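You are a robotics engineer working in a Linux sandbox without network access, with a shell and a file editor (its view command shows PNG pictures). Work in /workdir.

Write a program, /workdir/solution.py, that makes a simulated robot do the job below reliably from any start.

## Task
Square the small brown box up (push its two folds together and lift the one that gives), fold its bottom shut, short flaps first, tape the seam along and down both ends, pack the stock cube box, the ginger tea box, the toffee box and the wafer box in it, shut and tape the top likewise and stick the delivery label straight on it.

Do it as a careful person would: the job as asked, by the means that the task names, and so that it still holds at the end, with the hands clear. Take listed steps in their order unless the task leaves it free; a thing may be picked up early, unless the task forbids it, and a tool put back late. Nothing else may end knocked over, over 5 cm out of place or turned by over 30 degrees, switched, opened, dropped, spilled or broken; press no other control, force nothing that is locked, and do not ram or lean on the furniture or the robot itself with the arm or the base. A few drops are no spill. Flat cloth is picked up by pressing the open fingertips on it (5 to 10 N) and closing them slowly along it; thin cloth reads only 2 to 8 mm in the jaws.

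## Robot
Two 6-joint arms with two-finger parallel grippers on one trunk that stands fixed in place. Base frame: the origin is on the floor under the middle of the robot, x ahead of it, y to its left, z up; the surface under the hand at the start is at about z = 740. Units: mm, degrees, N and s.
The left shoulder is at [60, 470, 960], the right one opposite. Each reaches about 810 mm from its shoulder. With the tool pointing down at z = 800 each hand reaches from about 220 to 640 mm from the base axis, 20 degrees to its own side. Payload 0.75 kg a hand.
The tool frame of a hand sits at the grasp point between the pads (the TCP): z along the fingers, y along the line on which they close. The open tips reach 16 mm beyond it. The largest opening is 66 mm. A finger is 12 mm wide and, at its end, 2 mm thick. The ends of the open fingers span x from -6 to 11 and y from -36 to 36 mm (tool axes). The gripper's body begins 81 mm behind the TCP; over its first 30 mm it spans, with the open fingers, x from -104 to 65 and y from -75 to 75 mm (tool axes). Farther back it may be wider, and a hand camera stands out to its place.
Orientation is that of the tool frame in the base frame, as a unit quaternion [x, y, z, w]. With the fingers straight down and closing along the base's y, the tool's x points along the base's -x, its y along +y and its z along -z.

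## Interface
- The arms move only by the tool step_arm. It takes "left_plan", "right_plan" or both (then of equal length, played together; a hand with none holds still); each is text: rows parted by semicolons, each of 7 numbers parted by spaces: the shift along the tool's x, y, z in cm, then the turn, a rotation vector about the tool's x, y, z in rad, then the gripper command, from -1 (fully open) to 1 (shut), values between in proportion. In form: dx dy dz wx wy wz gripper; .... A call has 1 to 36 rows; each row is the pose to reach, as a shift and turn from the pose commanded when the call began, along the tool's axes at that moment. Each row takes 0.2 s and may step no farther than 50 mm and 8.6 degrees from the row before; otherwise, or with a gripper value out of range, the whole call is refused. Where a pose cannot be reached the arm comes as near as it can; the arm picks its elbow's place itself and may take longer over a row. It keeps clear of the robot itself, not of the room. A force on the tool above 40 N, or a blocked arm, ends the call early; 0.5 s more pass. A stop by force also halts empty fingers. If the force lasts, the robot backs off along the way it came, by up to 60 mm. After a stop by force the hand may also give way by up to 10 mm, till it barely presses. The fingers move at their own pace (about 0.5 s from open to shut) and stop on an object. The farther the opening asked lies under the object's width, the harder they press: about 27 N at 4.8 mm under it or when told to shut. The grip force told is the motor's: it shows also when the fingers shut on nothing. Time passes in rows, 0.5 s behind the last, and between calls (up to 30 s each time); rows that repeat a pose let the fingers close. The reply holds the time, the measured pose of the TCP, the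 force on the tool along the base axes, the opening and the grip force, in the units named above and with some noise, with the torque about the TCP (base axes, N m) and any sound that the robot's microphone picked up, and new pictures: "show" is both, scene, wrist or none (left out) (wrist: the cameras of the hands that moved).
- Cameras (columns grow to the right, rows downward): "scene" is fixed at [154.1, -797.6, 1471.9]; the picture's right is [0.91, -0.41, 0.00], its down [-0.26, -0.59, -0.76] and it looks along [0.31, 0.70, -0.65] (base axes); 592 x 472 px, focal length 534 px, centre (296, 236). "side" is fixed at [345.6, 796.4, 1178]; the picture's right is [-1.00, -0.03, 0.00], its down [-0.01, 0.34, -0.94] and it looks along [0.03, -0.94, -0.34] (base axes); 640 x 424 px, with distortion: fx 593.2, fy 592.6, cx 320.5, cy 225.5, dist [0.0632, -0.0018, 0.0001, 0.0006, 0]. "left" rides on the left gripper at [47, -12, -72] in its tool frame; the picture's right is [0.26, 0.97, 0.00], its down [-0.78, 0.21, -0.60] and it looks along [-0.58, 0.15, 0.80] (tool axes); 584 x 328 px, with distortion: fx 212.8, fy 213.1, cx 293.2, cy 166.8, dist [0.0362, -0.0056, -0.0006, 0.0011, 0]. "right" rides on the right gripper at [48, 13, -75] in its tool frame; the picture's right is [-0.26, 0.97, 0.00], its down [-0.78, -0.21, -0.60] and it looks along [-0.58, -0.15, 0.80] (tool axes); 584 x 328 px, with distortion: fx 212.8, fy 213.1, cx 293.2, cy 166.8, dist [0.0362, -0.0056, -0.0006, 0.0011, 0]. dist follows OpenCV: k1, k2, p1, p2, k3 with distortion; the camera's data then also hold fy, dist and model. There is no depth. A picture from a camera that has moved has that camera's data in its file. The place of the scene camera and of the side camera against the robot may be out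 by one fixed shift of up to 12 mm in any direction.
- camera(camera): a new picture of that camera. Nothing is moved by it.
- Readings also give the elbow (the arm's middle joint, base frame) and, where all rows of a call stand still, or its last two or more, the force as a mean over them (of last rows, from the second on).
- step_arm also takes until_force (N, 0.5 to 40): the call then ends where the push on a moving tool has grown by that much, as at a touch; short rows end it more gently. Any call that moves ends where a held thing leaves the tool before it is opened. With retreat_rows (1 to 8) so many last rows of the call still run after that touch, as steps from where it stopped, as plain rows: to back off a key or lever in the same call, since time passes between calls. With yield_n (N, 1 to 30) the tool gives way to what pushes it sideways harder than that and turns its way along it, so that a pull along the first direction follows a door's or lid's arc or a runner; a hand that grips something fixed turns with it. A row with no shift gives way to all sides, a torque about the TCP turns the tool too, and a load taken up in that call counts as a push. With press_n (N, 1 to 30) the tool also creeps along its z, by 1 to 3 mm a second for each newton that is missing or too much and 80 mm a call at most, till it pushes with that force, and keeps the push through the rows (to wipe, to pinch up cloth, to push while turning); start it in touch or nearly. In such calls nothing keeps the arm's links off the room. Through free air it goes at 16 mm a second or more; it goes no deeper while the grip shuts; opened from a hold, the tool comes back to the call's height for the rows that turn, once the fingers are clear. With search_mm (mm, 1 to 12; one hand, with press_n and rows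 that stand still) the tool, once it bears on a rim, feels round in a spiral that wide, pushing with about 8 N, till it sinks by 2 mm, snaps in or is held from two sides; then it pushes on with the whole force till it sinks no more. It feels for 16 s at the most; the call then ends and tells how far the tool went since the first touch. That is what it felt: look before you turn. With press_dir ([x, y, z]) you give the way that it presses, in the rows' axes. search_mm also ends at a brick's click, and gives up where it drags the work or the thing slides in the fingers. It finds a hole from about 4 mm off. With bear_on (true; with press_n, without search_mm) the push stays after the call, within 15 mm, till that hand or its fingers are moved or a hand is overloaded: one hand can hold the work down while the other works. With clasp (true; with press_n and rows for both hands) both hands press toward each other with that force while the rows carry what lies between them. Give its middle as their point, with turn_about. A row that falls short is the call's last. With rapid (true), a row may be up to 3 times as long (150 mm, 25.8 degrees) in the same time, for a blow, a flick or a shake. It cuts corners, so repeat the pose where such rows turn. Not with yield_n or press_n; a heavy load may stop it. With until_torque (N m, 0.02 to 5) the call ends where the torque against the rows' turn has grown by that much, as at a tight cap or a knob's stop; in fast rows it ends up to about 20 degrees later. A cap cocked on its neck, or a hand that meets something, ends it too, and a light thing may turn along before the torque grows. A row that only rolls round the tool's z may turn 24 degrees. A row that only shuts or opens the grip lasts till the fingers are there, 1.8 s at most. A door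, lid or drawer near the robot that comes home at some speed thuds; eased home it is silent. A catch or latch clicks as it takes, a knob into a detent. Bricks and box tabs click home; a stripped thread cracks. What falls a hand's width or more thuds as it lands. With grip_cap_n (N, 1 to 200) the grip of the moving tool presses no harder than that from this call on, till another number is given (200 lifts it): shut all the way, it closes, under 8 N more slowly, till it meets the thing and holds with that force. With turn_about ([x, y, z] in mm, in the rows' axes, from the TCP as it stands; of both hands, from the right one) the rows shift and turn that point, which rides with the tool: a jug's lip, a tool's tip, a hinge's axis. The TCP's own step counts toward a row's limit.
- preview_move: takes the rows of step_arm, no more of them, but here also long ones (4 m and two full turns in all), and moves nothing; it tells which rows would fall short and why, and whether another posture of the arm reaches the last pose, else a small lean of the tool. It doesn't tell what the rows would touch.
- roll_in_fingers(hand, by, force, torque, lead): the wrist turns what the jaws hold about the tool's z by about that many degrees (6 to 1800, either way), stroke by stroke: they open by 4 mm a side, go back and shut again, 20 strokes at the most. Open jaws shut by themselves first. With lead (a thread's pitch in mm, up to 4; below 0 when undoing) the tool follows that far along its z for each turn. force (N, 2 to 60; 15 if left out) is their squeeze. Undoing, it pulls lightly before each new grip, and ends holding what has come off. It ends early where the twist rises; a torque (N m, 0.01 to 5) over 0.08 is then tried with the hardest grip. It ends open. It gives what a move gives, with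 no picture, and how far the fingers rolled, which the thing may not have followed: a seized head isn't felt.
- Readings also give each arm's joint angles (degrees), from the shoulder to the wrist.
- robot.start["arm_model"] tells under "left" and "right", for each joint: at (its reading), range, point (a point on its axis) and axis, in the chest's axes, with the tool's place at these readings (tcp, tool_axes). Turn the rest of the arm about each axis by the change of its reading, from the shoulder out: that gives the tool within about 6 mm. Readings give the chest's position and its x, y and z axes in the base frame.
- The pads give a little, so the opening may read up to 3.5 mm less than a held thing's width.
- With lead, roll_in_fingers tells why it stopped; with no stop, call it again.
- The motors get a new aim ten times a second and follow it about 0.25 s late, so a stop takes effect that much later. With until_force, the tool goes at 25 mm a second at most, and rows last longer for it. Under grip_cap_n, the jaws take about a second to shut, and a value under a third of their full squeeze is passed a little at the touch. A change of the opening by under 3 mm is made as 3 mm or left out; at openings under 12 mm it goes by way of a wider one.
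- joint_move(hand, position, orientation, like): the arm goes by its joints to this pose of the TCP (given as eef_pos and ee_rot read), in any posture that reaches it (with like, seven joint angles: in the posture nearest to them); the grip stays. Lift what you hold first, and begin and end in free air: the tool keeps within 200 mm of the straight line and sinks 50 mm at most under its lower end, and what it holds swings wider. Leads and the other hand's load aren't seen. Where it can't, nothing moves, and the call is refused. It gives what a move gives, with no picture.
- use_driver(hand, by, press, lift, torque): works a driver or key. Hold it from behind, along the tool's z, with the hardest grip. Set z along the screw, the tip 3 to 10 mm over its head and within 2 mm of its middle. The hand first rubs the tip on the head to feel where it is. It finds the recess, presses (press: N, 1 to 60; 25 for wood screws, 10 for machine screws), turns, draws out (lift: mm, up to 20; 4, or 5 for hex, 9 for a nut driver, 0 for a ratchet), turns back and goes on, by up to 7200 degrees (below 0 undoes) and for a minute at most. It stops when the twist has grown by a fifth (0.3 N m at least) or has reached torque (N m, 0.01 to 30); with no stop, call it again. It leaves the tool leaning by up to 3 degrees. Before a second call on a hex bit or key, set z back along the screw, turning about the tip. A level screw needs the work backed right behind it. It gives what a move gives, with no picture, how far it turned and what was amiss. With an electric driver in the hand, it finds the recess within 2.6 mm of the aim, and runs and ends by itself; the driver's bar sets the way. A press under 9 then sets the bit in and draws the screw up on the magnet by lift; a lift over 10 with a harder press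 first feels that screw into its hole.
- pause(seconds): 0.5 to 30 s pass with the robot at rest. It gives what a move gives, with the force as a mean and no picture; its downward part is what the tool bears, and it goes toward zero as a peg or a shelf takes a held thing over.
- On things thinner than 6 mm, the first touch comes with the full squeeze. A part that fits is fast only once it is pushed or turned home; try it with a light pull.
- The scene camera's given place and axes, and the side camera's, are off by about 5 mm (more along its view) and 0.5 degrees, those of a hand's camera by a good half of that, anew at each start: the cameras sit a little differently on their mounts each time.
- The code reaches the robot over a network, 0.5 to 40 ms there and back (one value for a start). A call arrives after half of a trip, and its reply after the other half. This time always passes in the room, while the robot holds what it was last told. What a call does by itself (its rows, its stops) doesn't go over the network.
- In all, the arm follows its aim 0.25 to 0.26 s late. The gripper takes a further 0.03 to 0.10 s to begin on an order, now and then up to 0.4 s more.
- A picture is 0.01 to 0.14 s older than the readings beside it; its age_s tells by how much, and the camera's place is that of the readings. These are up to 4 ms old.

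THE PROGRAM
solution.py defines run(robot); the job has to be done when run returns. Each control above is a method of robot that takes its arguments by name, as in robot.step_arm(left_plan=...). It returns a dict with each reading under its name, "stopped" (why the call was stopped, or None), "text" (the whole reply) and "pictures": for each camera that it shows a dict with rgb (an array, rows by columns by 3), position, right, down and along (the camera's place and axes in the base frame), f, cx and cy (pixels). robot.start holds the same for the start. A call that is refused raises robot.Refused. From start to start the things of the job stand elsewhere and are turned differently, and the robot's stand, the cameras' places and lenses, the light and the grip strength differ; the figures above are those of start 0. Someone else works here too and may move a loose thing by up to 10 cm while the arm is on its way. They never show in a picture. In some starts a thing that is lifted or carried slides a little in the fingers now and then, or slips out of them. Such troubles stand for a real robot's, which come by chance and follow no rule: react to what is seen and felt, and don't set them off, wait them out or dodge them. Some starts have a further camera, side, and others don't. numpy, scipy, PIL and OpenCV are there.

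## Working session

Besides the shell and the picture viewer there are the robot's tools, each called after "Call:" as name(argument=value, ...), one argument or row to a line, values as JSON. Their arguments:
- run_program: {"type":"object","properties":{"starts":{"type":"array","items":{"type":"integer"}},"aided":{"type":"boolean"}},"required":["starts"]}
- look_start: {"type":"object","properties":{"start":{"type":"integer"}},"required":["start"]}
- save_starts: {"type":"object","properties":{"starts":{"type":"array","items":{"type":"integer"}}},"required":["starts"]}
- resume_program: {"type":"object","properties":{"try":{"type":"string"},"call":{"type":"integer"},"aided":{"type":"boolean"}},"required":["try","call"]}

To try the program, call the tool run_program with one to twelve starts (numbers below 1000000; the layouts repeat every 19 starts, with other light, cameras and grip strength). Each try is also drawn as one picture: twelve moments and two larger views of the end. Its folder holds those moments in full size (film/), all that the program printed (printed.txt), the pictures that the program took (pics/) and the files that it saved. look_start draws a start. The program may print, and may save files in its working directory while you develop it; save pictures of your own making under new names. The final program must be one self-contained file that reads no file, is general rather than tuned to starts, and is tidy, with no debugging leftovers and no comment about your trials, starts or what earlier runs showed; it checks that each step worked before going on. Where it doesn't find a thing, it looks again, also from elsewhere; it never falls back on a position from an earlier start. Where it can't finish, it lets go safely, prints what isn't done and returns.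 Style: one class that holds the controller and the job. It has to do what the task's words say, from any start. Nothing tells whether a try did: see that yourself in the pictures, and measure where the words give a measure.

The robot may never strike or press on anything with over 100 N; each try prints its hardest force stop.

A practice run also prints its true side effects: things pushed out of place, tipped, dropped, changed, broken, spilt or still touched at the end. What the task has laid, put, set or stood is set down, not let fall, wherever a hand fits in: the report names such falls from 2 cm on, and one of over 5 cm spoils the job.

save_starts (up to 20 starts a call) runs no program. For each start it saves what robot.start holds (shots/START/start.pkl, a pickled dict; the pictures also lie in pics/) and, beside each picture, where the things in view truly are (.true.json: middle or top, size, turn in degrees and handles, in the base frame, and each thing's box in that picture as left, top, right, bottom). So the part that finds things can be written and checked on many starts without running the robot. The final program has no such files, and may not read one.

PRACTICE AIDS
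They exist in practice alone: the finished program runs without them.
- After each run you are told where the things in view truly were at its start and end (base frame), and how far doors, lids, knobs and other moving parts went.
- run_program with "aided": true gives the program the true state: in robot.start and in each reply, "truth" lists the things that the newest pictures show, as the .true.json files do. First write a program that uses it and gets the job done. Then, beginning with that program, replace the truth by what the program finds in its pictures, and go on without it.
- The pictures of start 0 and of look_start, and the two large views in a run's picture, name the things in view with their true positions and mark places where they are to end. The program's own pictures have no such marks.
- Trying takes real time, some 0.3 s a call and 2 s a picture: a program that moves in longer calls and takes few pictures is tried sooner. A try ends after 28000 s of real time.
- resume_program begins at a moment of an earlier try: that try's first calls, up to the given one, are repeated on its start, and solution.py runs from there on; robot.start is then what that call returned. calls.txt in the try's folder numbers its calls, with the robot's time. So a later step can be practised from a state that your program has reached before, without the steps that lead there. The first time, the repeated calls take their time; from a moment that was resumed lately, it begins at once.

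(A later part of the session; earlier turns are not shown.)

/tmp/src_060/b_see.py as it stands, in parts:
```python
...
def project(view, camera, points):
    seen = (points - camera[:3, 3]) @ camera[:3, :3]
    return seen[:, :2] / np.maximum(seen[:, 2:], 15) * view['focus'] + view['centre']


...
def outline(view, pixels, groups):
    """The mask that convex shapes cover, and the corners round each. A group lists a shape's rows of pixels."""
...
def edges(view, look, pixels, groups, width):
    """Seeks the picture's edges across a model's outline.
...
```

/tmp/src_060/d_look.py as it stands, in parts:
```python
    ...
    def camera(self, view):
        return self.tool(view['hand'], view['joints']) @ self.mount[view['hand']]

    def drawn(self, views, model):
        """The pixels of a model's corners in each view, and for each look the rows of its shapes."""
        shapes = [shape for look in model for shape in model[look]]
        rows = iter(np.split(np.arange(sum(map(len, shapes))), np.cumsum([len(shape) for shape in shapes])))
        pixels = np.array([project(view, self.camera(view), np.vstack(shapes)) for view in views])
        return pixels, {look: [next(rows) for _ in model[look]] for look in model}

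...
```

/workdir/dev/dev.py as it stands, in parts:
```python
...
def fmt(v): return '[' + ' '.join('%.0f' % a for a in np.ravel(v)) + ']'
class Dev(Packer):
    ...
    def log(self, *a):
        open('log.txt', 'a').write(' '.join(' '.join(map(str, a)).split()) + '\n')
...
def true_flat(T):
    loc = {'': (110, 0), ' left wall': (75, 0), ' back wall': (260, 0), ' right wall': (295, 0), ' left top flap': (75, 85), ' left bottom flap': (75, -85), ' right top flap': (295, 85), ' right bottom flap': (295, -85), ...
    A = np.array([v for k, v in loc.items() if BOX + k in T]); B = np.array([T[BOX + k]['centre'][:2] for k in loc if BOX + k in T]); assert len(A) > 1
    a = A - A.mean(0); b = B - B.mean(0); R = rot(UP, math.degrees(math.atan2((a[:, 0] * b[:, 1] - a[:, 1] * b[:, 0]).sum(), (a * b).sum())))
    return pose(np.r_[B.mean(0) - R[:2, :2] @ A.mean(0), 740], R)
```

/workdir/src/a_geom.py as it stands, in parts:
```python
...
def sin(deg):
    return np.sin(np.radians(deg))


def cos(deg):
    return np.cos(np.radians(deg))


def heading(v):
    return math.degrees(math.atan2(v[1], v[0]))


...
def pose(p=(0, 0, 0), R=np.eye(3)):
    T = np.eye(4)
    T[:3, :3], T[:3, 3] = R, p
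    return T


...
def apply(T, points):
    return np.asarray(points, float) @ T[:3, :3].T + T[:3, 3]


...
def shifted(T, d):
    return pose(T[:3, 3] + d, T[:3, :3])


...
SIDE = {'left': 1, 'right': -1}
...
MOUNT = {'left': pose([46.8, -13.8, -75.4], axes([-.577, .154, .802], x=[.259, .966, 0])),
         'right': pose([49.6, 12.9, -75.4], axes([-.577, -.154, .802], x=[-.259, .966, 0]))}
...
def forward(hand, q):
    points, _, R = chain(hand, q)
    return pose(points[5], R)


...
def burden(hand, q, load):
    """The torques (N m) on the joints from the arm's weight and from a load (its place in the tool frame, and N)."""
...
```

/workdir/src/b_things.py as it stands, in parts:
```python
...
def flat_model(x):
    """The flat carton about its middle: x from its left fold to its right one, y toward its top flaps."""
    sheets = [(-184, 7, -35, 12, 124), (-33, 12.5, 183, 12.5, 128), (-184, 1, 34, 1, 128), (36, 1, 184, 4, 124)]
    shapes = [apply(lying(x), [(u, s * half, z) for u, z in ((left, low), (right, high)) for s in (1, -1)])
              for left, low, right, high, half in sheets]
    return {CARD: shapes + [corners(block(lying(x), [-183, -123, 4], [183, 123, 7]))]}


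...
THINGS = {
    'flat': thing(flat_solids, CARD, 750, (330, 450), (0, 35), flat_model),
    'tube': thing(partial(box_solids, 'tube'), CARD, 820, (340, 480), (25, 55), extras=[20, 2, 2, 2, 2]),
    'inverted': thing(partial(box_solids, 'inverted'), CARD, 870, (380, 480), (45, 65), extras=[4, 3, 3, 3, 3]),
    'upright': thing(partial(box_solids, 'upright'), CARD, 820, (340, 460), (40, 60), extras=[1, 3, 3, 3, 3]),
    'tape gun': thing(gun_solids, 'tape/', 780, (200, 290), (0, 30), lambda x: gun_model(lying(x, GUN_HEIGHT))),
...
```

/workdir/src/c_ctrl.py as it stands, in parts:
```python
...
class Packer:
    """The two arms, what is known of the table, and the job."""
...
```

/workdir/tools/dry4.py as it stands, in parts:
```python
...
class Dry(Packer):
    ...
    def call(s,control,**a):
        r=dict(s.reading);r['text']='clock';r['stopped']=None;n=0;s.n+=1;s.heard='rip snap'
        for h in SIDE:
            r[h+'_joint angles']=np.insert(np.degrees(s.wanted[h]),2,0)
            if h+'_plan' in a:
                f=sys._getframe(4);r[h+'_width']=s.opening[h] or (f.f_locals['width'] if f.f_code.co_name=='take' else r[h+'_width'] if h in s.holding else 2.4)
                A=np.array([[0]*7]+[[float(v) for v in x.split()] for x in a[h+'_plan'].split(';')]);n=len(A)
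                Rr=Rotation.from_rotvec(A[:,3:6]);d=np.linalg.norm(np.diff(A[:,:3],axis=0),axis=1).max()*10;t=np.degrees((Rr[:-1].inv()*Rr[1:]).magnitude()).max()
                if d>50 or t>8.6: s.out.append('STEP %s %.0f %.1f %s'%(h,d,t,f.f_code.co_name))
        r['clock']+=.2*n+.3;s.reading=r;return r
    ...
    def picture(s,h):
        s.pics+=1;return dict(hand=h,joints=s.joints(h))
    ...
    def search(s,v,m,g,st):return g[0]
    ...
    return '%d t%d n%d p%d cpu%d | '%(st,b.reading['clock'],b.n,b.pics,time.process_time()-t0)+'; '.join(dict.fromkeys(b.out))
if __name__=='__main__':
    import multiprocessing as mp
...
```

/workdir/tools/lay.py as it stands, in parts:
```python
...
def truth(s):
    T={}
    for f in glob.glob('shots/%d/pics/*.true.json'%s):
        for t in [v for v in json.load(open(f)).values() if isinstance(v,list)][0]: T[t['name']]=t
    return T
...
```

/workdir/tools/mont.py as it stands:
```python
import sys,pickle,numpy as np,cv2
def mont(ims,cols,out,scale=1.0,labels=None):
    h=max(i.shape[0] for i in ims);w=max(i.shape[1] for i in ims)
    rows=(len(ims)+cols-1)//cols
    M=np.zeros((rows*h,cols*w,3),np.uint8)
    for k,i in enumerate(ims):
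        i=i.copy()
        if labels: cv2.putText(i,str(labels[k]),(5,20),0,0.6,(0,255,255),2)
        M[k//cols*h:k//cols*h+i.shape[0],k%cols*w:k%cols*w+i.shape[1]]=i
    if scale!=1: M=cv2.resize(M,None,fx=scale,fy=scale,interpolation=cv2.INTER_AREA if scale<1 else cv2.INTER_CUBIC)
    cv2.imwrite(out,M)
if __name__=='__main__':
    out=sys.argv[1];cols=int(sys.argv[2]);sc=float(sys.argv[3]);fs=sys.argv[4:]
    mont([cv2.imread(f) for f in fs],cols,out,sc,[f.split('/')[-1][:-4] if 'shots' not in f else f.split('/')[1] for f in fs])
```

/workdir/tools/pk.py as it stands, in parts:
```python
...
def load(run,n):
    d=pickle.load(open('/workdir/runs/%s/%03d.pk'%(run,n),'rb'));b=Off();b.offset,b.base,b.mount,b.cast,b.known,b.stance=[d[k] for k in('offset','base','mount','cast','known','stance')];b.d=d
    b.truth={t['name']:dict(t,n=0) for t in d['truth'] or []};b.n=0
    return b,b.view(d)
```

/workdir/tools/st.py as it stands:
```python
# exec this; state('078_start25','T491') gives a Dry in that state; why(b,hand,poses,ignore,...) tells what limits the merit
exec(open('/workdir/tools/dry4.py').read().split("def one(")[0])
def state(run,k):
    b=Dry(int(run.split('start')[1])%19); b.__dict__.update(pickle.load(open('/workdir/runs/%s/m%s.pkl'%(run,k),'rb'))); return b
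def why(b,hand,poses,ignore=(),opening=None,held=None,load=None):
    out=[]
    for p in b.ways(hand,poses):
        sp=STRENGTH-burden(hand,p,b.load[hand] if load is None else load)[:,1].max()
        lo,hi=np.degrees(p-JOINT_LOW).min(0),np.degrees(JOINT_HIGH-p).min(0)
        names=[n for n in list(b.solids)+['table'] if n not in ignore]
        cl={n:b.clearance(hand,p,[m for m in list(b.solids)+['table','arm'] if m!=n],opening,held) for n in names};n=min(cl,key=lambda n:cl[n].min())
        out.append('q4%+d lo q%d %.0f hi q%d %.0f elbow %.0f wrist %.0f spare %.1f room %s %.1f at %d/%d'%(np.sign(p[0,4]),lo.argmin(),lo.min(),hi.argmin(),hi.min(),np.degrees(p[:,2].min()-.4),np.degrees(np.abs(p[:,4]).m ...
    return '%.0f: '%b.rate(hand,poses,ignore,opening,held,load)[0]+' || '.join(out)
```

```bash
cd /workdir && ./lg 078_start28 86 125 'travel.*\| *$|fit ' | cut -c1-190; ./lg 078_start25 384 458 'travel.*\| *$|fit |fold:' | sed -E 's/ (stock|ginge|toffe|wafer) .*//' | cut -c1-190; grep -n -i "leaflet" src/*.py
```

```text
90 stand_up:1544 R [328 -199 893] e[-2 0 -2] F[-2 -3 2]
91 stand_up/jaws:1545 R [331 -199 895] e[1 0 -1] F[-1 -3 3] w3.1 g33 bbf -11 lw 64 small [407 -141 743] y-85 t1
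92 stand_up:1548 R [319 -176 1019] e[0 1 -4] F[4 4 0] w2.4 bbf -1 lw 80 small [388 -63 907] y163 t81
93 stand_up:1548 R [315 -177 962] e[0 0 0] F[0 0 4] w2.4 bbf 0 small [405 -66 867] y147 t90
94 stand_up/jaws:1549 R [315 -177 960] e[-1 0 -2] F[-1 -1 1] w50.2 g0
95 stand_up:1550 R [334 -188 1031] e[0 -1 -8] F[0 0 -3] w50.2
SAW inverted [364 -115 -32 11 0 -2 -2 1] error [13 7 1]
MARK 3 call 97
SAW inverted [365 -115 -32 11 1 -1 -1 2] error [13 6 1]
102 fold_in/fold:1651 R [260 -43 999] e[0 1 -1] F[0 1 2]
103 fold_in/fold:1652 R [301 -81 905] e[1 -1 2] F[0 -1 5] bbf -2 lw 87 rbf 123 small [395 -68 870] y143 t90
104 shut/fold_in:1668 R [309 -91 1025] e[0 -1 -5] F[1 0 -2] rbf 62 small [394 -68 866] y145 t90
SAW inverted [361 -121 -34 6 2 -2 68 0] error [14 7 1]
108 fold_in/fold:1651 R [467 -193 999] e[0 0 -1] F[1 0 3]
109 fold_in/fold:1652 R [425 -156 905] e[-1 2 3] F[0 2 5] lbf 127 small [399 -68 868] y144 t90
110 shut/fold_in:1668 R [415 -148 1024] e[-1 1 -6] F[-4 -4 -2] lbf 65 small [398 -69 866] y144 t90
SAW inverted [361 -119 -35 3 68 -1 68 0] error [11 11 1]
116 shut/fold_in:1678 R [350 -159 948] e[-2 0 0] F[0 0 3] w65.8 rbf 65
117 shut/fold_in:1679 R [349 -157 909] e[1 0 0] F[4 4 0] w65.8 lbf 100 rbf 92 small [389 -61 866] y144 t90
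118 shut/fold_in:1680 L [399 -54 1010] e[0 0 0] F[2 -1 1]
119 shut/fold_in:1681 L [368 -104 987] e[5 1 11] F[-2 4 6] btf 2 fbf 36 small [388 -63 866] y144 t90
120 shut/fold_in:1682 R [313 -133 1023] e[0 0 -6] F[1 0 -2] lbf 88 rbf 82
121 shut/fold_in:1683 L [359 -116 973] e[2 0 13] F[-1 4 6] w65.8 fbf 50 rbf 85
122 shut/fold_in:1685 L [376 -89 1046] e[1 0 -3] F[-8 6 -3] btf 0 fbf 38 rbf 83 small [390 -59 866] y144 t90
123 shut/fold_in:1686 L [348 100 1076] e[3 -1 -4] F[5 -3 0]
SAW inverted [334 -106 -34 2 85 41 85 -1] error [-8 13 2]
TROUBLE 125 shut and tape its bottom Trouble('the right hand cannot get at its work') ['seal:1851', 'shut:1698', 'fold:1650', 'reach:1003']
MARK T126 call 126
SAW upright [385 -228 -3 -1 -1 -19 2 -25] error [14 2 0]
389 fold_in/bend_long_flaps:1608 L [393 -92 893] e[0 -1 -5] F[4 -5 -2] R [376 -364 895] e[0 0 -3] F[-4 2 1] w63.5 btf -7 ftf -7 small [375 -151 792] y-3 t90
SAW upright [385 -226 -3 -1 0 -2 1 3] error [14 2 0]
395 slide/clasp:1572 L [331 -121 837] e[0 0 -1] F[-2 4 2] R [320 -321 840] e[0 0 -1] F[1 -1 2] w63.5
396 clasp/settle:1573 L [332 -121 837] e[1 0 -1] F[-2 4 1] R [319 -321 839] e[-1 0 -2] F[1 0 2] w63.5
397 slide/clasp:1574 L [334 -128 831] e[3 5 -7] F[-2 12 2] R [321 -314 837] e[1 -5 -4] F[-5 -10 1] w63.5 small [375 -149 792] y-4 t90
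398 slide/clasp:1575 L [375 8 895] e[0 0 -3] F[1 -2 -2] R [236 -197 898] e[-1 1 -3] F[0 3 -3] small [402 -65 792] y-23 t90
SAW upright [387 -133 -23 -2 -2 -4 0 3] error [14 3 0]
403 slide/clasp:1572 L [371 -16 837] e[0 1 -1] F[-3 2 2] R [292 -202 839] e[-1 -1 -2] F[-2 -2 3]
404 clasp/settle:1573 L [371 -16 836] e[0 0 -2] F[-3 3 1] R [292 -199 839] e[-1 1 -2] F[-2 -4 2]
405 slide/clasp:1574 L [370 -25 835] e[4 3 -3] F[-2 8 1] R [295 -193 836] e[-3 -3 -5] F[-6 -9 2] small [404 -62 792] y-23 t90
406 slide/clasp:1575 L [375 6 895] e[0 -1 -3] F[-1 -1 -3] R [235 -199 897] e[-2 -1 -4] F[0 2 -3] small [402 -66 792] y-23 t90
SAW upright [387 -133 -24 -1 -4 -6 1 1] error [15 3 -1]
411 slide/clasp:1572 L [374 -15 837] e[0 1 -2] F[-3 4 1] R [292 -200 839] e[-1 -1 -2] F[-3 -2 4]
412 clasp/settle:1573 L [376 -17 838] e[2 -1 0] F[-3 4 1] R [292 -198 839] e[-1 1 -2] F[-3 -3 3]
413 slide/clasp:1574 L [374 -24 836] e[5 3 -2] F[-2 8 1] R [296 -191 836] e[-1 -3 -5] F[-5 -9 2] small [405 -62 792] y-24 t90
414 slide/clasp:1575 L [375 7 895] e[-1 0 -3] F[1 -1 -2] R [236 -198 898] e[0 0 -3] F[1 2 -3] small [402 -67 792] y-24 t90
SAW upright [386 -134 -24 -1 -6 -5 0 -4] error [15 3 0]
420 fold_in/fold:1651 R [272 -79 925] e[1 0 -1] F[0 1 2]
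421 fold_in/fold:1652 R [326 -101 831] e[5 0 2] F[3 0 4] ltf 120 small [399 -65 792] y-24 t90
422 shut/fold_in:1668 R [332 -106 950] e[-1 0 -6] F[0 1 -2] ltf 60 small [397 -65 792] y-24 t90
SAW upright [381 -134 -24 -1 0 -4 68 -3] error [15 2 0]
426 fold_in/fold:1651 R [499 -184 925] e[1 -1 -1] F[1 1 2]
427 fold_in/fold:1652 R [446 -159 828] e[-3 3 0] F[-5 -3 4] rtf 122 small [402 -66 792] y-24 t90
428 shut/fold_in:1668 R [437 -157 950] e[1 0 -7] F[-1 -1 -3] rtf 62
SAW upright [385 -136 -24 -1 68 -4 68 -8] error [14 1 0]
434 slide/clasp:1572 L [372 -18 837] e[0 0 -1] F[-4 4 2] R [289 -203 839] e[-1 -1 -2] F[-3 -1 3]
435 clasp/settle:1573 L [372 -19 837] e[1 -1 -1] F[-3 3 1] R [291 -201 840] e[0 1 -1] F[-3 -2 3]
436 slide/clasp:1574 L [372 -27 836] e[5 2 -2] F[-2 8 1] R [293 -193 836] e[-3 -3 -6] F[-5 -11 3]
437 slide/clasp:1575 L [375 7 895] e[-1 0 -4] F[-1 0 -2] R [235 -198 899] e[-2 1 -2] F[0 3 -2]
SAW upright [385 -135 -25 -1 68 -5 67 -8] error [14 2 -1]
442 slide/clasp:1572 L [372 -18 836] e[0 0 -2] F[-4 3 2] R [288 -200 839] e[-1 0 -3] F[-2 -3 2]
443 clasp/settle:1573 L [374 -18 836] e[1 0 -2] F[-2 3 2] R [288 -200 839] e[-1 0 -2] F[-2 -2 2]
444 slide/clasp:1574 L [371 -26 836] e[3 2 -3] F[-2 8 1] R [292 -191 836] e[-2 -3 -5] F[-5 -10 2] small [403 -64 792] y-25 t90
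445 slide/clasp:1575 L [375 8 895] e[0 0 -3] F[-1 -1 -2] R [236 -199 897] e[0 0 -4] F[0 1 -3] small [402 -68 792] y-25 t90
SAW upright [384 -134 -25 -1 68 -5 67 -6] error [15 3 0]
450 slide/clasp:1572 L [373 -15 837] e[0 2 -1] F[-3 3 2] R [287 -198 838] e[-1 -1 -3] F[-2 -3 2]
451 clasp/settle:1573 L [375 -19 839] e[1 -2 1] F[-3 4 1] R [287 -197 838] e[-1 0 -3] F[-2 -2 3]
452 slide/clasp:1574 L [373 -26 837] e[5 2 -1] F[-2 8 1] R [290 -190 836] e[-3 -4 -5] F[-5 -9 2] small [404 -64 792] y-25 t90
453 slide/clasp:1575 L [374 7 894] e[-1 0 -4] F[-1 0 -1] R [236 -200 896] e[-1 -2 -5] F[0 2 -3] small [402 -68 792] y-26 t90
SAW upright [384 -134 -25 -1 68 -6 67 -8] error [15 4 1]
src/b_things.py:77:def leaflet_solids(x, depth=150):
src/b_things.py:96:    'leaflet': thing(leaflet_solids, 'white/', 800, (400, 500), (20, 60),
src/b_things.py:97:                     lambda x: {'white/card tape grey': [corners(leaflet_solids(x, 0)[0])]}),
src/e_find.py:126:                 'leaflet': ((550, -750), (1100, 250), (-30, 0, 30)),
src/e_find.py:130:            if not guesses and name != 'leaflet':
```

```bash
cd /workdir && ./lg 078_start28 110 152 'travel.*\| *$|let_go|fold_in:1|MARK|TROUBLE' | cut -c1-190; cat src/d_look.py
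```

```text
110 shut/fold_in:1668 R [415 -148 1024] e[-1 1 -6] F[-4 -4 -2] lbf 65 small [398 -69 866] y144 t90
fit 112 see/fit:1192 [ 360.6 -118.9 -34.7 2.7 68. -1.5 67.9 -0.1] hits [110] of [133] doubt 0.5
SAW inverted [361 -119 -35 3 68 -1 68 0] error [11 11 1]
116 shut/fold_in:1678 R [350 -159 948] e[-2 0 0] F[0 0 3] w65.8 rbf 65
117 shut/fold_in:1679 R [349 -157 909] e[1 0 0] F[4 4 0] w65.8 lbf 100 rbf 92 small [389 -61 866] y144 t90
118 shut/fold_in:1680 L [399 -54 1010] e[0 0 0] F[2 -1 1]
119 shut/fold_in:1681 L [368 -104 987] e[5 1 11] F[-2 4 6] btf 2 fbf 36 small [388 -63 866] y144 t90
120 shut/fold_in:1682 R [313 -133 1023] e[0 0 -6] F[1 0 -2] lbf 88 rbf 82
121 shut/fold_in:1683 L [359 -116 973] e[2 0 13] F[-1 4 6] w65.8 fbf 50 rbf 85
122 shut/fold_in:1685 L [376 -89 1046] e[1 0 -3] F[-8 6 -3] btf 0 fbf 38 rbf 83 small [390 -59 866] y144 t90
123 shut/fold_in:1686 L [348 100 1076] e[3 -1 -4] F[5 -3 0]
fit 125 see/fit:1192 [ 333.7 -106. -33.6 2.3 85. 40.6 84.6 -1.5] hits [116] of [127] doubt 0.5
SAW inverted [334 -106 -34 2 85 41 85 -1] error [-8 13 2]
fit 132 see/fit:1192 [ 349.3 -108.5 -35. 1.4 85. 39.5 84.6 0.3] hits [116] of [126] doubt 0.7
SAW inverted [349 -108 -35 1 85 39 85 0] error [8 10 1]
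fit 138 see/fit:1192 [ 351.1 -111.5 -35.3 3.9 85. 39.9 84.6 0.3] hits [112] of [124] doubt 0.7
SAW inverted [351 -112 -35 4 85 40 85 0] error [9 7 1]
fit 144 see/fit:1192 [ 350.2 -110.2 -35. 3.1 84.9 39.5 84.6 0.4] hits [99] of [120] doubt 0.6
SAW inverted [350 -110 -35 3 85 40 85 0] error [8 9 1]
fit 150 see/fit:1192 [ 351.7 -111.2 -35.2 4.2 84.9 39.9 84.6 -1.4] hits [108] of [126] doubt 0.6
SAW inverted [352 -111 -35 4 85 40 85 -1] error [10 8 1]

    # -------------------------------------------------------------- looking

    def viewpoints(self, hand, target, distance, slant, ignore=(), headings=(0, 360), below=-17, count=300):
        """Postures from which the hand's camera has a free sight of a point, so many degrees below its axis."""
        found, chance, solids = [], self.random.uniform, self.obstacles(ignore)
        theirs, sizes = self.balls(OTHER[hand], self.wanted[OTHER[hand]])
        for _ in range(count):
            along = lean(rot(UP, chance(*headings)) @ EX, chance(*slant))
            eye = target - chance(*distance) * along
            camera = pose(eye, rot(along, chance(0, 360)) @ axes(along, x=EX) @ rot(EX, below))
            postures = [q for q in self.postures(hand, camera @ inv(self.mount[hand])) if self.ease(q[None]) > 10 and abs(q[4]) > .35]
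            sight = np.linspace(eye, target - 70 * along, 12)
            if postures and (np.linalg.norm(sight[:, None] - theirs, axis=2) - sizes).min() > 30 \
                    and all(block_distance(sight, solid).min() > 15 for solid in solids):
                found += postures
        found = np.reshape(found, (-1, 6))
        return found[(self.clearance(hand, found, opening=OPEN) > 35) & (found[:, 2] < 2.5)] if len(found) else found

    def picture(self, hand):
        """A view from a hand's camera: straightened, sorted by colour, with the arms marked as hiding it."""
        shot = self.call('camera', camera=hand)['pictures'][hand]
        view = dict(hand=hand, joints=self.joints(hand), focus=np.array([shot['f'], shot.get('fy', shot['f'])]),
                    centre=np.array([shot['cx'], shot['cy']]) - .5)
        lens = np.vstack([np.column_stack([np.diag(view['focus']), view['centre']]), UP])
        rgb = cv2.undistort(shot['rgb'], lens, np.array(shot.get('dist', [0] * 5), float)).astype(np.float32)
        colours = view['colours'] = classify(rgb, self.cast.setdefault(hand, colour_cast(rgb)))
        fingers = np.vstack([(FINGER + [0, self.reading[hand + '_width'] / 2, 0]) * [1, s, 1] for s in (1, -1)])
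        fingers = outline(view, project(view, self.mount[hand], fingers), np.arange(len(fingers)).reshape(2, -1))[0]
        other, (height, width) = OTHER[hand], colours.shape
        centres, radii = self.balls(other, self.joints(other), held=np.zeros((0, 4)))
        centres = apply(inv(self.camera(view)), centres[0])
        sight = rays(view, np.stack(np.meshgrid(np.arange(1.5, width, 4), np.arange(1.5, height, 4)), -1))
        beside = np.sqrt(np.abs((centres ** 2).sum(1) - np.maximum(sight @ centres.T, 0) ** 2)) - radii
        beside = cv2.resize(beside.min(-1), (width, height))
        plain = grown(~grown(~np.isin(colours, [COLOURS.index('grey'), COLOURS.index('dark')]) & (fingers == 0), 2), 3)
        vivid = np.isin(colours, [COLOURS.index(name) for name in ('yellow', 'green', 'red', 'blue')])
        hidden = ~vivid & ((fingers > 0) | (beside < -2)) | plain & (grown(fingers, 20) | (beside < 30))
        colours[hidden | grown(rgb.max(-1) == 0, 2)] = COLOURS.index('hidden')
        return dict(view, rgb=rgb, logs=np.log(cv2.GaussianBlur(rgb, (0, 0), 1) + 12), layers=[*cv2.split(chroma(rgb, .4)), rgb[..., 1] / 500])

    def camera(self, view):
        return self.tool(view['hand'], view['joints']) @ self.mount[view['hand']]

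    def drawn(self, views, model):
        """The pixels of a model's corners in each view, and for each look the rows of its shapes."""
        shapes = [shape for look in model for shape in model[look]]
        rows = iter(np.split(np.arange(sum(map(len, shapes))), np.cumsum([len(shape) for shape in shapes])))
        pixels = np.array([project(view, self.camera(view), np.vstack(shapes)) for view in views])
        return pixels, {look: [next(rows) for _ in model[look]] for look in model}

    def cover(self, views, model):
        """The sum of the evidence that a model covers."""
        pixels, groups = self.drawn(views, model)
        total = 0
        for (view, seen), look in itertools.product(zip(views, pixels), groups):
            mask = outline(view, seen, groups[look])[0]
            total += cv2.mean(evidence(view, look), mask)[0] * cv2.countNonZero(mask)
        return total

    def search(self, views, model, guesses, steps):
        """The parameters, climbed to from the best of some guesses, with which a model covers most evidence.

        Those from the fifth on are the angles of flaps, which may hardly show: they change only for a clear gain.
        """
        def worth(x):
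            return self.cover(views, model(x)) - np.minimum(40 * np.abs(x - guesses[0])[4:], 350).sum()
        results = []
        for score, x in sorted(((worth(x), x) for x in guesses), key=lambda r: -r[0])[:3]:
            for scale in (1, .5, .25, .12):
                before = None
                while before != score:
                    before = score
                    for step in np.vstack([np.diag(steps), -np.diag(steps)]) * scale:
                        trial = worth(x + step) if step.any() else score
                        if trial > score + 2:
                            score, x = trial, x + step
            results.append((score, np.array(x, float)))
        return max(results, key=lambda r: r[0])[1]

    def refine(self, views, model, x, spread, prior=None, widths=(10, 6, 3, 2)):
        """Fits a model's outline to the edges in the views.

        Gives its numbers, for each view how many edge points it hit and sought, and how unsure each number is.
        """
        prior = x if prior is None else prior
        for width in widths:
            pixels, groups = self.drawn(views, model(x))
            slopes = np.stack([self.drawn(views, model(x + d))[0] - pixels for d in .01 * np.eye(len(x))], -1) / .01
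            found = [(k, *edges(view, look, pixels[k], groups[look], width))
                     for k, view in enumerate(views) for look in groups]
            misses = np.concatenate([A @ pixels[k].ravel() - b for k, A, b, _ in found])
            J = np.vstack([A @ slopes[k].reshape(-1, len(x)) for k, A, _, _ in found])
            step, stiff = np.zeros(len(x)), (max(width / 3, 1) / np.array(spread, float)) ** 2
            for scale in (1, .5, .3, .25, .25):
                weighted = J.T / (1 + ((misses + J @ step) / (scale * width)) ** 2)
                step = -np.linalg.solve(weighted @ J + np.diag(stiff), weighted @ misses + stiff * (x - prior))
            x = x + step
        owners = np.concatenate([[k] * len(b) for k, _, b, _ in found]).astype(int)
        hits = np.bincount(owners, np.abs(misses + J @ step) < 1.5, len(views))
        sought = np.bincount([k for k, *_ in found], [sought for *_, sought in found])
        return x, hits, sought, np.sqrt(np.diag(np.linalg.inv(weighted @ J + np.diag(stiff))))

    def blobs(self, views, look, height, low, high):
        """Where patches of a look lie at some height, within these bounds of x and y."""
        found = []
        for view in views:
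            camera = self.camera(view)
            _, _, stats, middles = cv2.connectedComponentsWithStats(cv2.erode((evidence(view, look) > 0).astype(np.uint8), None))
            for sight in rays(view, middles[1:][stats[1:, 4] > 40]) @ camera[:3, :3].T:
                point = (camera[:3, 3] + sight * (height - camera[2, 3]) / min(sight[2], -.01))[:2]
                if (point > low).all() and (point < high).all():
                    found.append(point)
        return found
```

```bash
cd /workdir && cat > tools/sawerr.py <<'E'
import re,glob,pickle,sys,numpy as np
np.set_printoptions(precision=0,suppress=True,linewidth=200)
allr=[]
for d in sorted(sum([glob.glob('/workdir/runs/%s*'%a) for a in sys.argv[1:]],[])):
    rows=[];n=None
    for l in open(d+'/log.txt'):
        if l.startswith('fit'): n=int(l.split()[1])
        m=re.match(r'SAW (inverted|upright) .* error \[(.*)\]',l)
        if m:
            p=pickle.load(open('%s/%03d.pk'%(d,n),'rb'))
            if p['cam']=='right': rows.append([n,*map(float,m[2].split()),*np.degrees(p['q']['right']),p['p'].get('age_s',0)*100])
    if not rows: continue
    R=np.array(rows);med=np.median(R[:,1:4],0);e=np.linalg.norm(R[:,1:3]-med[:2],axis=1);allr+=list(e)
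    print(d[-11:],len(R),'median',med,'rms %.1f'%np.sqrt((e**2).mean()),'q',np.median(R[:,4:10],0))
    for r in R[e>8]: print('    ',int(r[0]),r[1:4]-med,r[4:])
print(np.percentile(allr,[50,90,97,99]))
E
python3 tools/sawerr.py 078 075
```

```text
075_start27 27 median [1. 4. 1.] rms 2.1 q [ 38. -42. 128.   8.  71.   7.]
     328 [-4. -8.  4.] [ -33.  -40.  135. -140.  -89.   72.    5.]
075_start30 34 median [ 5. -1.  0.] rms 2.6 q [ 56. -46. 131.  -0.  67.  46.]
     591 [-5. -7. -1.] [-15. -45. 143.  63.  76.  90.  12.]
/075_start7 26 median [0. 7. 0.] rms 2.1 q [ 40. -44. 129.   3.  66.   9.]
078_start21 18 median [5. 5. 0.] rms 1.7 q [ 50. -47. 132.  -7.  60.  42.]
078_start22 17 median [3. 7. 2.] rms 1.9 q [ 52. -50. 130.  -2.  69.   6.]
078_start25 34 median [15.  2.  0.] rms 1.4 q [ 48. -44. 132.   4.  57.  13.]
078_start28 9 median [10.  8.  1.] rms 6.8 q [ 38. -43. 122.  19.  74. -27.]
     125 [-18.   5.   1.] [ 91. -58. 138. 145. -55. -31.   7.]
078_start29 14 median [0. 8. 1.] rms 3.5 q [ 54. -42. 123.   1.  67.  20.]
     197 [ 6. 10.  9.] [ 22. -39. 123.  19.  72. -77.   3.]
078_start32 26 median [2. 2. 1.] rms 5.0 q [ 55. -42. 132.  -4.  64.  12.]
     152 [4. 7. 0.] [ 15. -45. 126.  31.  79.   8.   8.]
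     244 [-2. -9.  2.] [ 65. -50. 134.  -7.  52.  73.   9.]
078_start36 15 median [ 2. -1. -1.] rms 5.5 q [ 52. -43. 122.   2.  72.   7.]
     140 [  5. -11.   0.] [ 40. -42. 122.  10.  72.   2.  11.]
     239 [8. 1. 0.] [ 65. -39. 122.  -2.  66.  54.  13.]
[ 2.  5.  8. 11.]
```

```bash
cd /workdir && python3 - <<'E'
import re,glob,numpy as np
for d in sorted(glob.glob('runs/07[58]*')+glob.glob('runs/063*')+glob.glob('runs/059*')):
    o=[]
    for l in open(d+'/log.txt'):
        m=re.search(r'phi (\d+) t(\d+) roller \[(.*?)\] fk \[(.*?)\].*box \[(.*?)\]',l)
        if m:
            r,f,b=[np.array(m[k].split(),float) for k in (3,4,5)]
            if 75<int(m[1])<115 and r[2]<75 and abs(r[0])<100:o.append('%d:%d'%(r[0]-b[0],r[1]-b[1]))
    print(d[5:],' '.join(o))
E
sed -n 128,212p src/a_geom.py
```

```text
059_start1 50:-2 -96:-2 46:5 -97:3
059_start7 
063_start13 
063_start17 51:15 -94:11 99:5 -47:4
063_start21 
063_start25 
063_start27 51:2 -94:3 51:5 -96:4 51:6 -93:8
063_start30 53:14
063_start35 
063_start7 43:2 -100:3 41:-1 -102:-2 46:-1 -98:0
075_start17 
075_start27 49:0 -100:2 50:5 -99:5 53:10 -100:9
075_start30 41:3 49:6
075_start7 47:-3 -101:-4 46:-4 -102:-3
078_start21 50:0
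078_start22 44:-16 49:-2
078_start25 102:9 45:4
078_start28 
078_start29 
078_start32 56:-2 -94:-2 52:-9 -95:-7
078_start36 

# ------------------------------------------------------------------ the arms

SIDE = {'left': 1, 'right': -1}
OTHER = {'left': 'right', 'right': 'left'}
JOINT_LOW = np.radians([-172, -100, 6, -172, -102, -175])
JOINT_HIGH = np.radians([172, 67, 172, 172, 122, 175])
JOINT_AXIS = (2, 1, 1, 0, 1, 0)
JOINT_SIGN = {h: np.array([-s, 1, 1, -s, 1, -s]) for h, s in SIDE.items()}
SHOULDER = {h: np.array([60, 470 * s, 960.0]) for h, s in SIDE.items()}
LINKS = np.array([[0, 0, 0], [59.55, 0, 300], [200, 0, 0], [100, 0, 0], [199.74, 0, 0], [0, 0, 0]])
FLANGE = np.array([[0, 0, 1.0], [0, 1, 0], [-1, 0, 0]])
DOWN = axes(-UP, y=EY)
OPEN = 66.0
STRENGTH = 12.7     # N m: with more weight on it, a shoulder cannot lift the arm
FINGER = np.array([(1 + x * half, y, z) for half, thick, z in ((5, 2, 16), (17, 26, -38), (20, 46, -66))
                   for x in (1, -1) for y in (0, thick)], float)
MOUNT = {'left': pose([46.8, -13.8, -75.4], axes([-.577, .154, .802], x=[.259, .966, 0])),
         'right': pose([49.6, 12.9, -75.4], axes([-.577, -.154, .802], x=[-.259, .966, 0]))}


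def chain(hand, q):
    """For joint angles (..., 6): a point on and the direction of each axis, and the tool's rotation."""
    q = np.asarray(q) * JOINT_SIGN[hand] - [0, 0, math.pi / 2, 0, 0, 0]
    R = np.broadcast_to(np.eye(3), q.shape[:-1] + (3, 3)).copy()
    p = np.broadcast_to(SHOULDER[hand], q.shape[:-1] + (3,))
    points, directions = [], []
    for j, axis in enumerate(JOINT_AXIS):
        points.append(p)
        directions.append(R[..., axis] * JOINT_SIGN[hand][j])
        a, b, c, s = (axis + 1) % 3, (axis + 2) % 3, np.cos(q[..., j, None]), np.sin(q[..., j, None])
        R[..., a], R[..., b] = c * R[..., a] + s * R[..., b], c * R[..., b] - s * R[..., a]
        p = p + R @ LINKS[j]
    return np.stack(points, -2), np.stack(directions, -2), R @ FLANGE


def forward(hand, q):
    points, _, R = chain(hand, q)
    return pose(points[5], R)


def inverse(hand, T):
    """Both elbow-up postures that put the tool at T, joint ends disregarded."""
    R = T[:3, :3] @ FLANGE.T
    wrist = T[:3, 3] - LINKS[4, 0] * R[:, 0] - SHOULDER[hand]
    upper, fore, span = np.linalg.norm(LINKS[1]), 300.0, np.linalg.norm(wrist)
    if not 20 < span < upper + fore - 1e-6:
        return []
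    crank = math.atan2(LINKS[1, 0], LINKS[1, 2])
    q0 = math.atan2(wrist[1], wrist[0])
    q1 = math.acos(wrist[2] / span) - crank - math.acos((upper ** 2 + span ** 2 - fore ** 2) / (2 * upper * span))
    q2 = math.pi + crank - math.acos((upper ** 2 + fore ** 2 - span ** 2) / (2 * upper * fore))
    M = (rot(UP, math.degrees(q0)) @ rot(EY, math.degrees(q1 + q2) - 90)).T @ R
    return [JOINT_SIGN[hand] * [q0, q1, q2, math.atan2(s * M[1, 0], -s * M[2, 0]),
                                s * math.acos(max(-1, min(1, M[0, 0]))), math.atan2(s * M[0, 1], s * M[0, 2])]
            for s in (1, -1)]


def burden(hand, q, load):
    """The torques (N m) on the joints from the arm's weight and from a load (its place in the tool frame, and N)."""
    points, directions, R = chain(hand, q)
    elbow, wrist, tcp = (points[..., j, :] for j in (2, 4, 5))
    weights = (2, elbow, 10), (3, wrist, 5), (6, tcp + R @ [-17, 0, -100], 8.4), (6, tcp + R @ load[:3], load[3])
    return sum(weight / 1000 * (np.arange(6) < joints) * np.sum(directions * np.cross(UP, at[..., None, :] - points), -1)
               for joints, at, weight in weights)


def lag(hand, q, way, load):
    """How far the soft joints rest from their aim: sag under weight, and friction against their last way."""
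    torque = burden(hand, q, load)
    sag = torque * [0, .15, .09, .45, .3, 0] + [0, .3, 0, 0, 0, 0]
    rub = np.array([.15, .52 + .055 * torque[1], .38, .13, .17, .13])
    return np.radians(sag - way * rub)


def hand_balls(hand, opening):
    """Balls (x, y, z, radius in the tool frame) that cover the fingers, the gripper and its cameras."""
    finger = [(0, 2, 12, 4), (0, 4, 0, 8), (-7, 7, -15, 9), (7, 7, -15, 9), (-13, 11, -33, 12), (13, 11, -33, 12),
              (-12, 14, -55, 15), (12, 14, -55, 15), (0, 16, -72, 20)]
    balls = [(x, s * (opening / 2 + y), z, r) for x, y, z, r in finger for s in (1, -1)]
    balls += [(x, y, -92, 19) for x in (-12, 12) for y in (-58, -30, 0, 30, 58)]
    balls += [(53, -13 * SIDE[hand], -72, 14), (50, -13 * SIDE[hand], -90, 14), (-85, 0, -120, 30),
              (-45, 0, -115, 22), (0, 0, -125, 33), (0, 0, -160, 30), (0, 0, -200, 35)]
    return np.array(balls, float)
```

```bash
cd /workdir && python3 - <<'E'
import glob,pickle
for d in ['078_start22','078_start32','078_start25']:
    print(d,[f[-6:-3] for f in sorted(glob.glob('runs/%s/*.pk'%d)) if 'see_gun' in pickle.load(open(f,'rb'))['where']])
E
cat tools/full.py
```

```text
078_start22 ['160', '165', '171', '226', '231', '237']
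078_start32 ['205', '210', '216', '484', '489', '495']
078_start25 ['172', '177', '183']
# full.py cols scale files.pk -> view/a.png
import sys,pickle,numpy as np,cv2,os
sys.path.insert(0,'/workdir/tools')
from mont import mont
cols,sc=int(sys.argv[1]),float(sys.argv[2]);ims=[]
for f in sys.argv[3:]:
    p=pickle.load(open(f,'rb'))['p'];im=p['rgb'][:,:,::-1]
    ims.append(cv2.resize((255*(im/255.)**.8).astype(np.uint8),None,fx=sc,fy=sc,interpolation=cv2.INTER_CUBIC))
mont(ims,cols,'/workdir/view/a.png',labels=[f.split('start')[-1].rsplit('.',1)[0] for f in sys.argv[3:]])
```

```bash
cd /workdir && python3 tools/full.py 3 .75 runs/078_start22/{160,165,171}.pk runs/078_start32/{484,489,495}.pk
```

```text
(no output)
```

View /workdir/view/a.png

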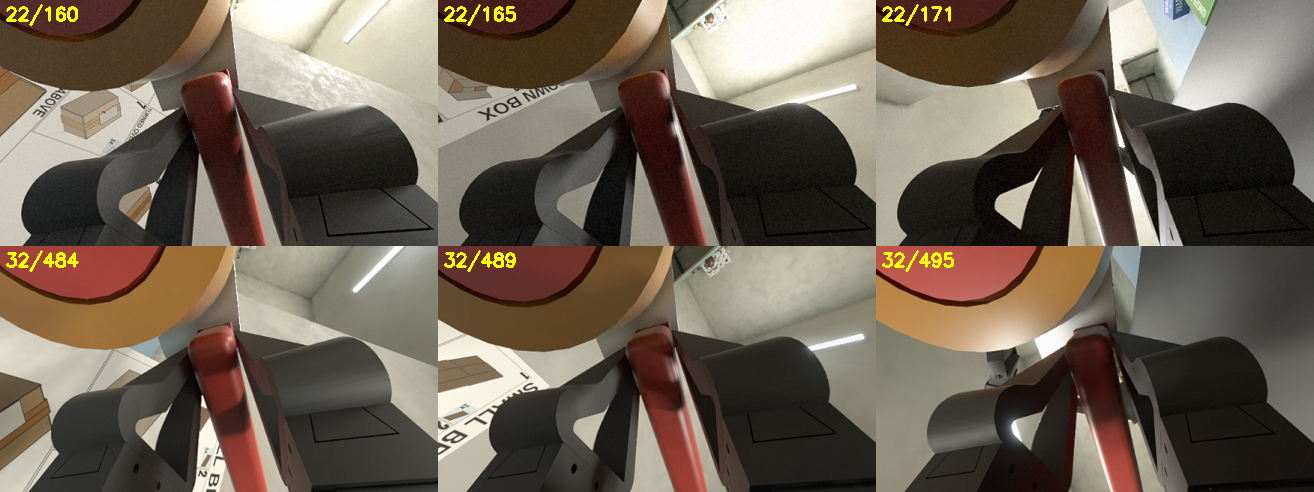

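```bash
cd /workdir; ls tools; cat tools/ld.py; nproc
```

```text
anch.py
bench.py
crop.py
dry.py
dry2.py
dry3.py
dry4.py
dry5.py
ed.py
fitarm.py
fitarm2.py
fitkp.py
folds.py
full.py
grip.py
gunfit.py
gunfit2.py
gunfit3.py
gunfit4.py
gunmap.py
gunv.py
holds.py
lay.py
layouts.pkl
layouts.py
ld.py
mont.py
off.py
ov.py
pk.py
plot.py
pnp.py
sag.py
sag2.py
sag3.py
sawerr.py
show.py
st.py
sub.py
t_cal.py
t_kin.py
t_rep.py
why.py
import sys,pickle,glob
exec(''.join(open(f).read() for f in sorted(glob.glob('/workdir/src/[a-y]_*.py'))+['/workdir/dev/dev.py']))
def state(run,name):
    b=Dev.__new__(Dev);b.__dict__.update(pickle.load(open('/workdir/runs/%s/%s.pkl'%(run,name),'rb')));return b
2
```

```bash
cd /workdir && cat > tools/flex.py <<'E'
# flex.py runs: per-view camera pose against the true flat carton -> /tmp/pv.pkl
exec(open('/workdir/tools/st.py').read())
def load_view(b,f):
    p=pickle.load(open(f,'rb'))
    for h in SIDE: b.reading[h+'_joint angles']=np.insert(np.degrees(p['q'][h]),2,0); b.reading[h+'_width']=p['width'][h]
    b.call=lambda *a,**k:dict(pictures={p['cam']:p['p']})
    v=Packer.picture(b,p['cam']);v['n']=int(f[-6:-3]);return v,p
def one(run):
    b=state(run,1);b.reading=dict(b.reading);views=[];truth={}
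    paths=[];f=open('/workdir/runs/%s/paths.pkl'%run,'rb')
    try:
        while 1: paths.append(pickle.load(f))
    except EOFError: pass
    for f in sorted(glob.glob('/workdir/runs/%s/*.pk'%run)):
        if int(f[-6:-3])>b.n:break
        v,p=load_view(b,f);views.append(v);truth.update({t['name']:t for t in p['truth']})
        way=np.zeros(6);last=None
        for n,h,P,_ in paths:
            if h==v['hand'] and n<v['n']:
                for q in P:
                    if last is not None: way=np.clip(way+np.degrees(q-last)/.5,-1,1)
                    last=q
        v['way']=way
    F=true_flat(truth);xt=np.r_[apply(F,[185,0,0])[:2],heading(F[:,0])];out=[]
    for v in views:
        h=v['hand'];C0=b.camera(v)
        pixels,groups=b.drawn([v],flat_model(b.known['flat']));pts=np.vstack([s for l in flat_model(xt).values() for s in l])
        A,bb,_=edges(v,list(groups)[0],pixels[0],groups[list(groups)[0]],5)
        out.append(dict(hand=h,q=v['joints'],way=v['way'],A=A,b=bb,pts=pts,focus=v['focus'],centre=v['centre']))
    return run,dict(views=out,xt=xt,x=b.known['flat'],offset=b.offset,base=b.base,mount=b.mount)
if __name__=='__main__':
    import multiprocessing as mp
    with mp.Pool(2) as P: pickle.dump(dict(P.map(one,[os.path.basename(d) for a in sys.argv[1:] for d in sorted(glob.glob('/workdir/runs/%s*'%a))])),open('/tmp/pv.pkl','wb'))
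E
time python3 tools/flex.py 078 075; grep -n -A8 "^def project" src/b_see.py
```

```text
46:def project(view, camera, points):
47-    seen = (points - camera[:3, 3]) @ camera[:3, :3]
48-    return seen[:, :2] / np.maximum(seen[:, 2:], 15) * view['focus'] + view['centre']
49-
50-
51-def rays(view, pixels):
52-    """Directions of pixels in the camera's frame."""
53-    return unit(np.concatenate([(pixels - view['centre']) / view['focus'], np.ones_like(pixels[..., :1])], -1))
54-
real	0m10.505s
user	0m18.518s
sys	0m0.327s
```

```bash
cd /workdir && cat > tools/flex2.py <<'E'
exec(open('/workdir/tools/st.py').read())
from scipy.optimize import least_squares
D=pickle.load(open('/tmp/pv.pkl','rb'))
SP=np.array([.8,.8,.8,3,3,3,12,5,5,5,4,4,.3,.3,.3])
for d in D.values():
    for v in d['views']: v['tau']=burden(v['hand'],v['q'],np.zeros(4))
MOD={'plain':(0,lambda v,e:0),'flex':(5,lambda v,e:np.r_[0,e]*v['tau']/[1,10,5,1,1,.2]),
 'sign':(3,lambda v,e:np.r_[0,0,0,e]*np.tanh(v['tau']/[1,1,1,.1,.1,.03])),'way':(6,lambda v,e:e*v['way']),
 'scale':(6,lambda v,e:e*v['q']),'sin':(12,lambda v,e:e[:6]*np.sin(v['q'])+e[6:]*np.cos(v['q']))}
def res(v,p,f):
    h=v['hand'];C=shifted(forward(h,v['q']+np.radians(p[:6]+f(v,p[15:]))),p[6:9])@shifted(MOUNT[h],p[9:12])@pose(R=cv2.Rodrigues(np.radians(p[12:15]))[0])
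    return v['A']@project(v,C,v['pts']).ravel()-v['b']
def one(a):
    run,h=a;d=D[run];V=[v for v in d['views'] if v['hand']==h];o={}
    for m,(n,f) in MOD.items():
        p0=np.r_[np.degrees(d['offset'][h]),d['base'][h],np.zeros(6+n)];sp=np.r_[SP,np.ones(n)]
        def F(p):
            r=np.concatenate([res(v,p,f) for v in V]);return np.r_[np.arcsinh(r),p/sp]
        s=least_squares(F,p0);o[m]=(np.sqrt((s.fun[:-len(sp)]**2).mean()),s.x)
    return o
if __name__=='__main__':
    import multiprocessing as mp
    K=[(r,h) for r in D for h in SIDE]
    with mp.Pool(2) as P:R=P.map(one,K)
    np.set_printoptions(precision=2)
    for m in MOD:
        X=np.array([r[m][1] for r in R]);print(m,'rms',np.array([r[m][0] for r in R]).mean().round(3),'extra',X[:,15:].mean(0),'sd',X[:,15:].std(0));print('    base sd',X[:,:15].std(0))
    pickle.dump((K,R),open('/tmp/pv2.pkl','wb'))
E
time python3 tools/flex2.py
```

```text
plain rms 0.831 extra [] sd []
    base sd [0.77 0.4  0.36 2.37 1.77 2.03 7.11 2.18 2.27 2.47 2.6  2.53 0.21 0.13 0.11]
flex rms 0.814 extra [-0.01 -0.44 -0.19 -0.13 -0.1 ] sd [0.4  0.8  0.29 0.38 0.41]
    base sd [0.73 0.54 0.71 2.39 1.77 2.04 7.85 2.54 2.09 2.28 2.76 2.31 0.19 0.16 0.13]
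sign rms 0.82 extra [-0.07 -0.07 -0.06] sd [0.08 0.07 0.13]
    base sd [0.75 0.4  0.35 2.37 1.78 2.   7.03 2.19 1.95 2.36 2.64 2.55 0.22 0.14 0.11]
way rms 0.806 extra [ 0.   -0.03  0.01 -0.02 -0.01  0.04] sd [0.06 0.12 0.1  0.05 0.06 0.1 ]
    base sd [0.8  0.54 0.51 2.38 1.78 2.02 7.34 2.34 3.25 2.31 2.61 2.84 0.2  0.13 0.11]
scale rms 0.805 extra [ 0.01 -0.05 -0.02 -0.02 -0.02  0.01] sd [0.25 0.33 0.25 0.03 0.19 0.06]
    base sd [0.69 0.53 0.71 2.37 1.76 2.09 7.61 2.95 4.28 2.4  2.85 2.79 0.21 0.13 0.11]
sin rms 0.781 extra [ 0.34  0.04 -0.32 -0.06 -0.05  0.04  0.23  0.68  0.11  0.02 -0.02  0.06] sd [0.59 0.43 0.55 0.12 0.34 0.23 0.43 0.81 0.4  0.09 0.26 0.21]
    base sd [0.86 0.86 0.55 2.37 1.78 2.09 7.89 3.19 3.09 2.38 2.89 2.37 0.24 0.17 0.14]
real	0m25.131s
user	0m47.968s
sys	0m0.116s
```

```bash
cd /workdir && python3 - <<'E'
exec(open('/workdir/tools/flex.py').read().split("def one(run)")[0])
D=pickle.load(open('/tmp/pv.pkl','rb'))
K,R=pickle.load(open('/tmp/pv2.pkl','rb'))
for (r,h),o in zip(K,R):
    if h=='right':print(r,[sum(v['q'][4]<0 for v in D[r]['views'] if v['hand']==g) for g in SIDE],np.degrees(D[r]['offset'][h])-o['plain'][1][:6],D[r]['base'][h]-o['plain'][1][6:9],'true base',o['plain'][1][6:9],'%.2f'%o['plain'][0])
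b=state('078_start28','T126');b.reading=dict(b.reading);ims=[]
for n in (125,132):
    v,p=load_view(b,'runs/078_start28/%d.pk'%n);im=v['rgb'].astype(np.uint8)[:,:,::-1].copy()
    for x,c in (([334,-106,-33.6,2,85,41,85,-1],(0,0,255)),([350,-110,-35,3,85,40,85,0],(0,255,0))):
        px,g=b.drawn([v],THINGS['inverted']['model'](np.array(x,float)))
        for l in g:
            m=outline(v,px[0],g[l])[0];cv2.drawContours(im,cv2.findContours(m,cv2.RETR_LIST,cv2.CHAIN_APPROX_NONE)[0],-1,c,1)
    ims.append(im);print(fmt(b.camera(v)[:3,3]))
cv2.imwrite('view/a.png',np.hstack(ims))
E
```

```text
078_start21 [np.int64(6), np.int64(4)] [ 0.4  0.  -0.  -0.   0.   0.2] [4.3 0.1 0.6] true base [1.6 1.6 3. ] 0.84
078_start22 [np.int64(6), np.int64(4)] [ 0.9 -0.2  0.2  0.  -0.   0.1] [ 6.6  0.1 -0.3] true base [-3.6  4.1 -0.9] 0.80
078_start25 [np.int64(5), np.int64(3)] [ 0.  -0.1  0.1 -0.   0.  -0.1] [12.1 -0.3 -0.4] true base [-2.   1.5  3.9] 0.89
078_start28 [np.int64(6), np.int64(4)] [ 0.5  0.1 -0.1  0.   0.  -0.1] [11.3  1.6  0.7] true base [-18.4  -1.4   0.3] 0.91
078_start29 [np.int64(6), np.int64(4)] [ 0.2 -0.   0.  -0.   0.  -0.1] [0.4 3.8 0.4] true base [-2.6 -4.4  2.1] 0.86
078_start32 [np.int64(4), np.int64(4)] [ 0.3 -0.2  0.1 -0.  -0.   0.2] [ 3.6  1.3 -0.2] true base [ 7.3 -0.8 -1.6] 0.89
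078_start36 [np.int64(4), np.int64(4)] [-0.9  0.  -0.  -0.   0.   0. ] [-5.1 -0.8  0.2] true base [ 2.9  2.8 -1. ] 0.78
075_start17 [np.int64(4), np.int64(4)] [-0.8 -0.   0.  -0.  -0.  -0.1] [-4.4  0.5 -0. ] true base [ 1.   0.1 -1. ] 0.81
075_start27 [np.int64(5), np.int64(5)] [ 0.  -0.1  0.   0.   0.  -0.1] [ 1.1  1.9 -0.4] true base [-3.6 -2.  -1.6] 0.81
075_start30 [np.int64(7), np.int64(4)] [-0.4  0.2 -0.1 -0.   0.  -0.1] [-0.5 -0.9  0.7] true base [-4.3  3.4  1.8] 0.84
075_start7 [np.int64(4), np.int64(4)] [ 0.3  0.2 -0.   0.   0.   0. ] [0.1 2.6 0.8] true base [ 4.2 -2.4  3.5] 0.84
[84 -279 1169]
[193 -377 1145]
```

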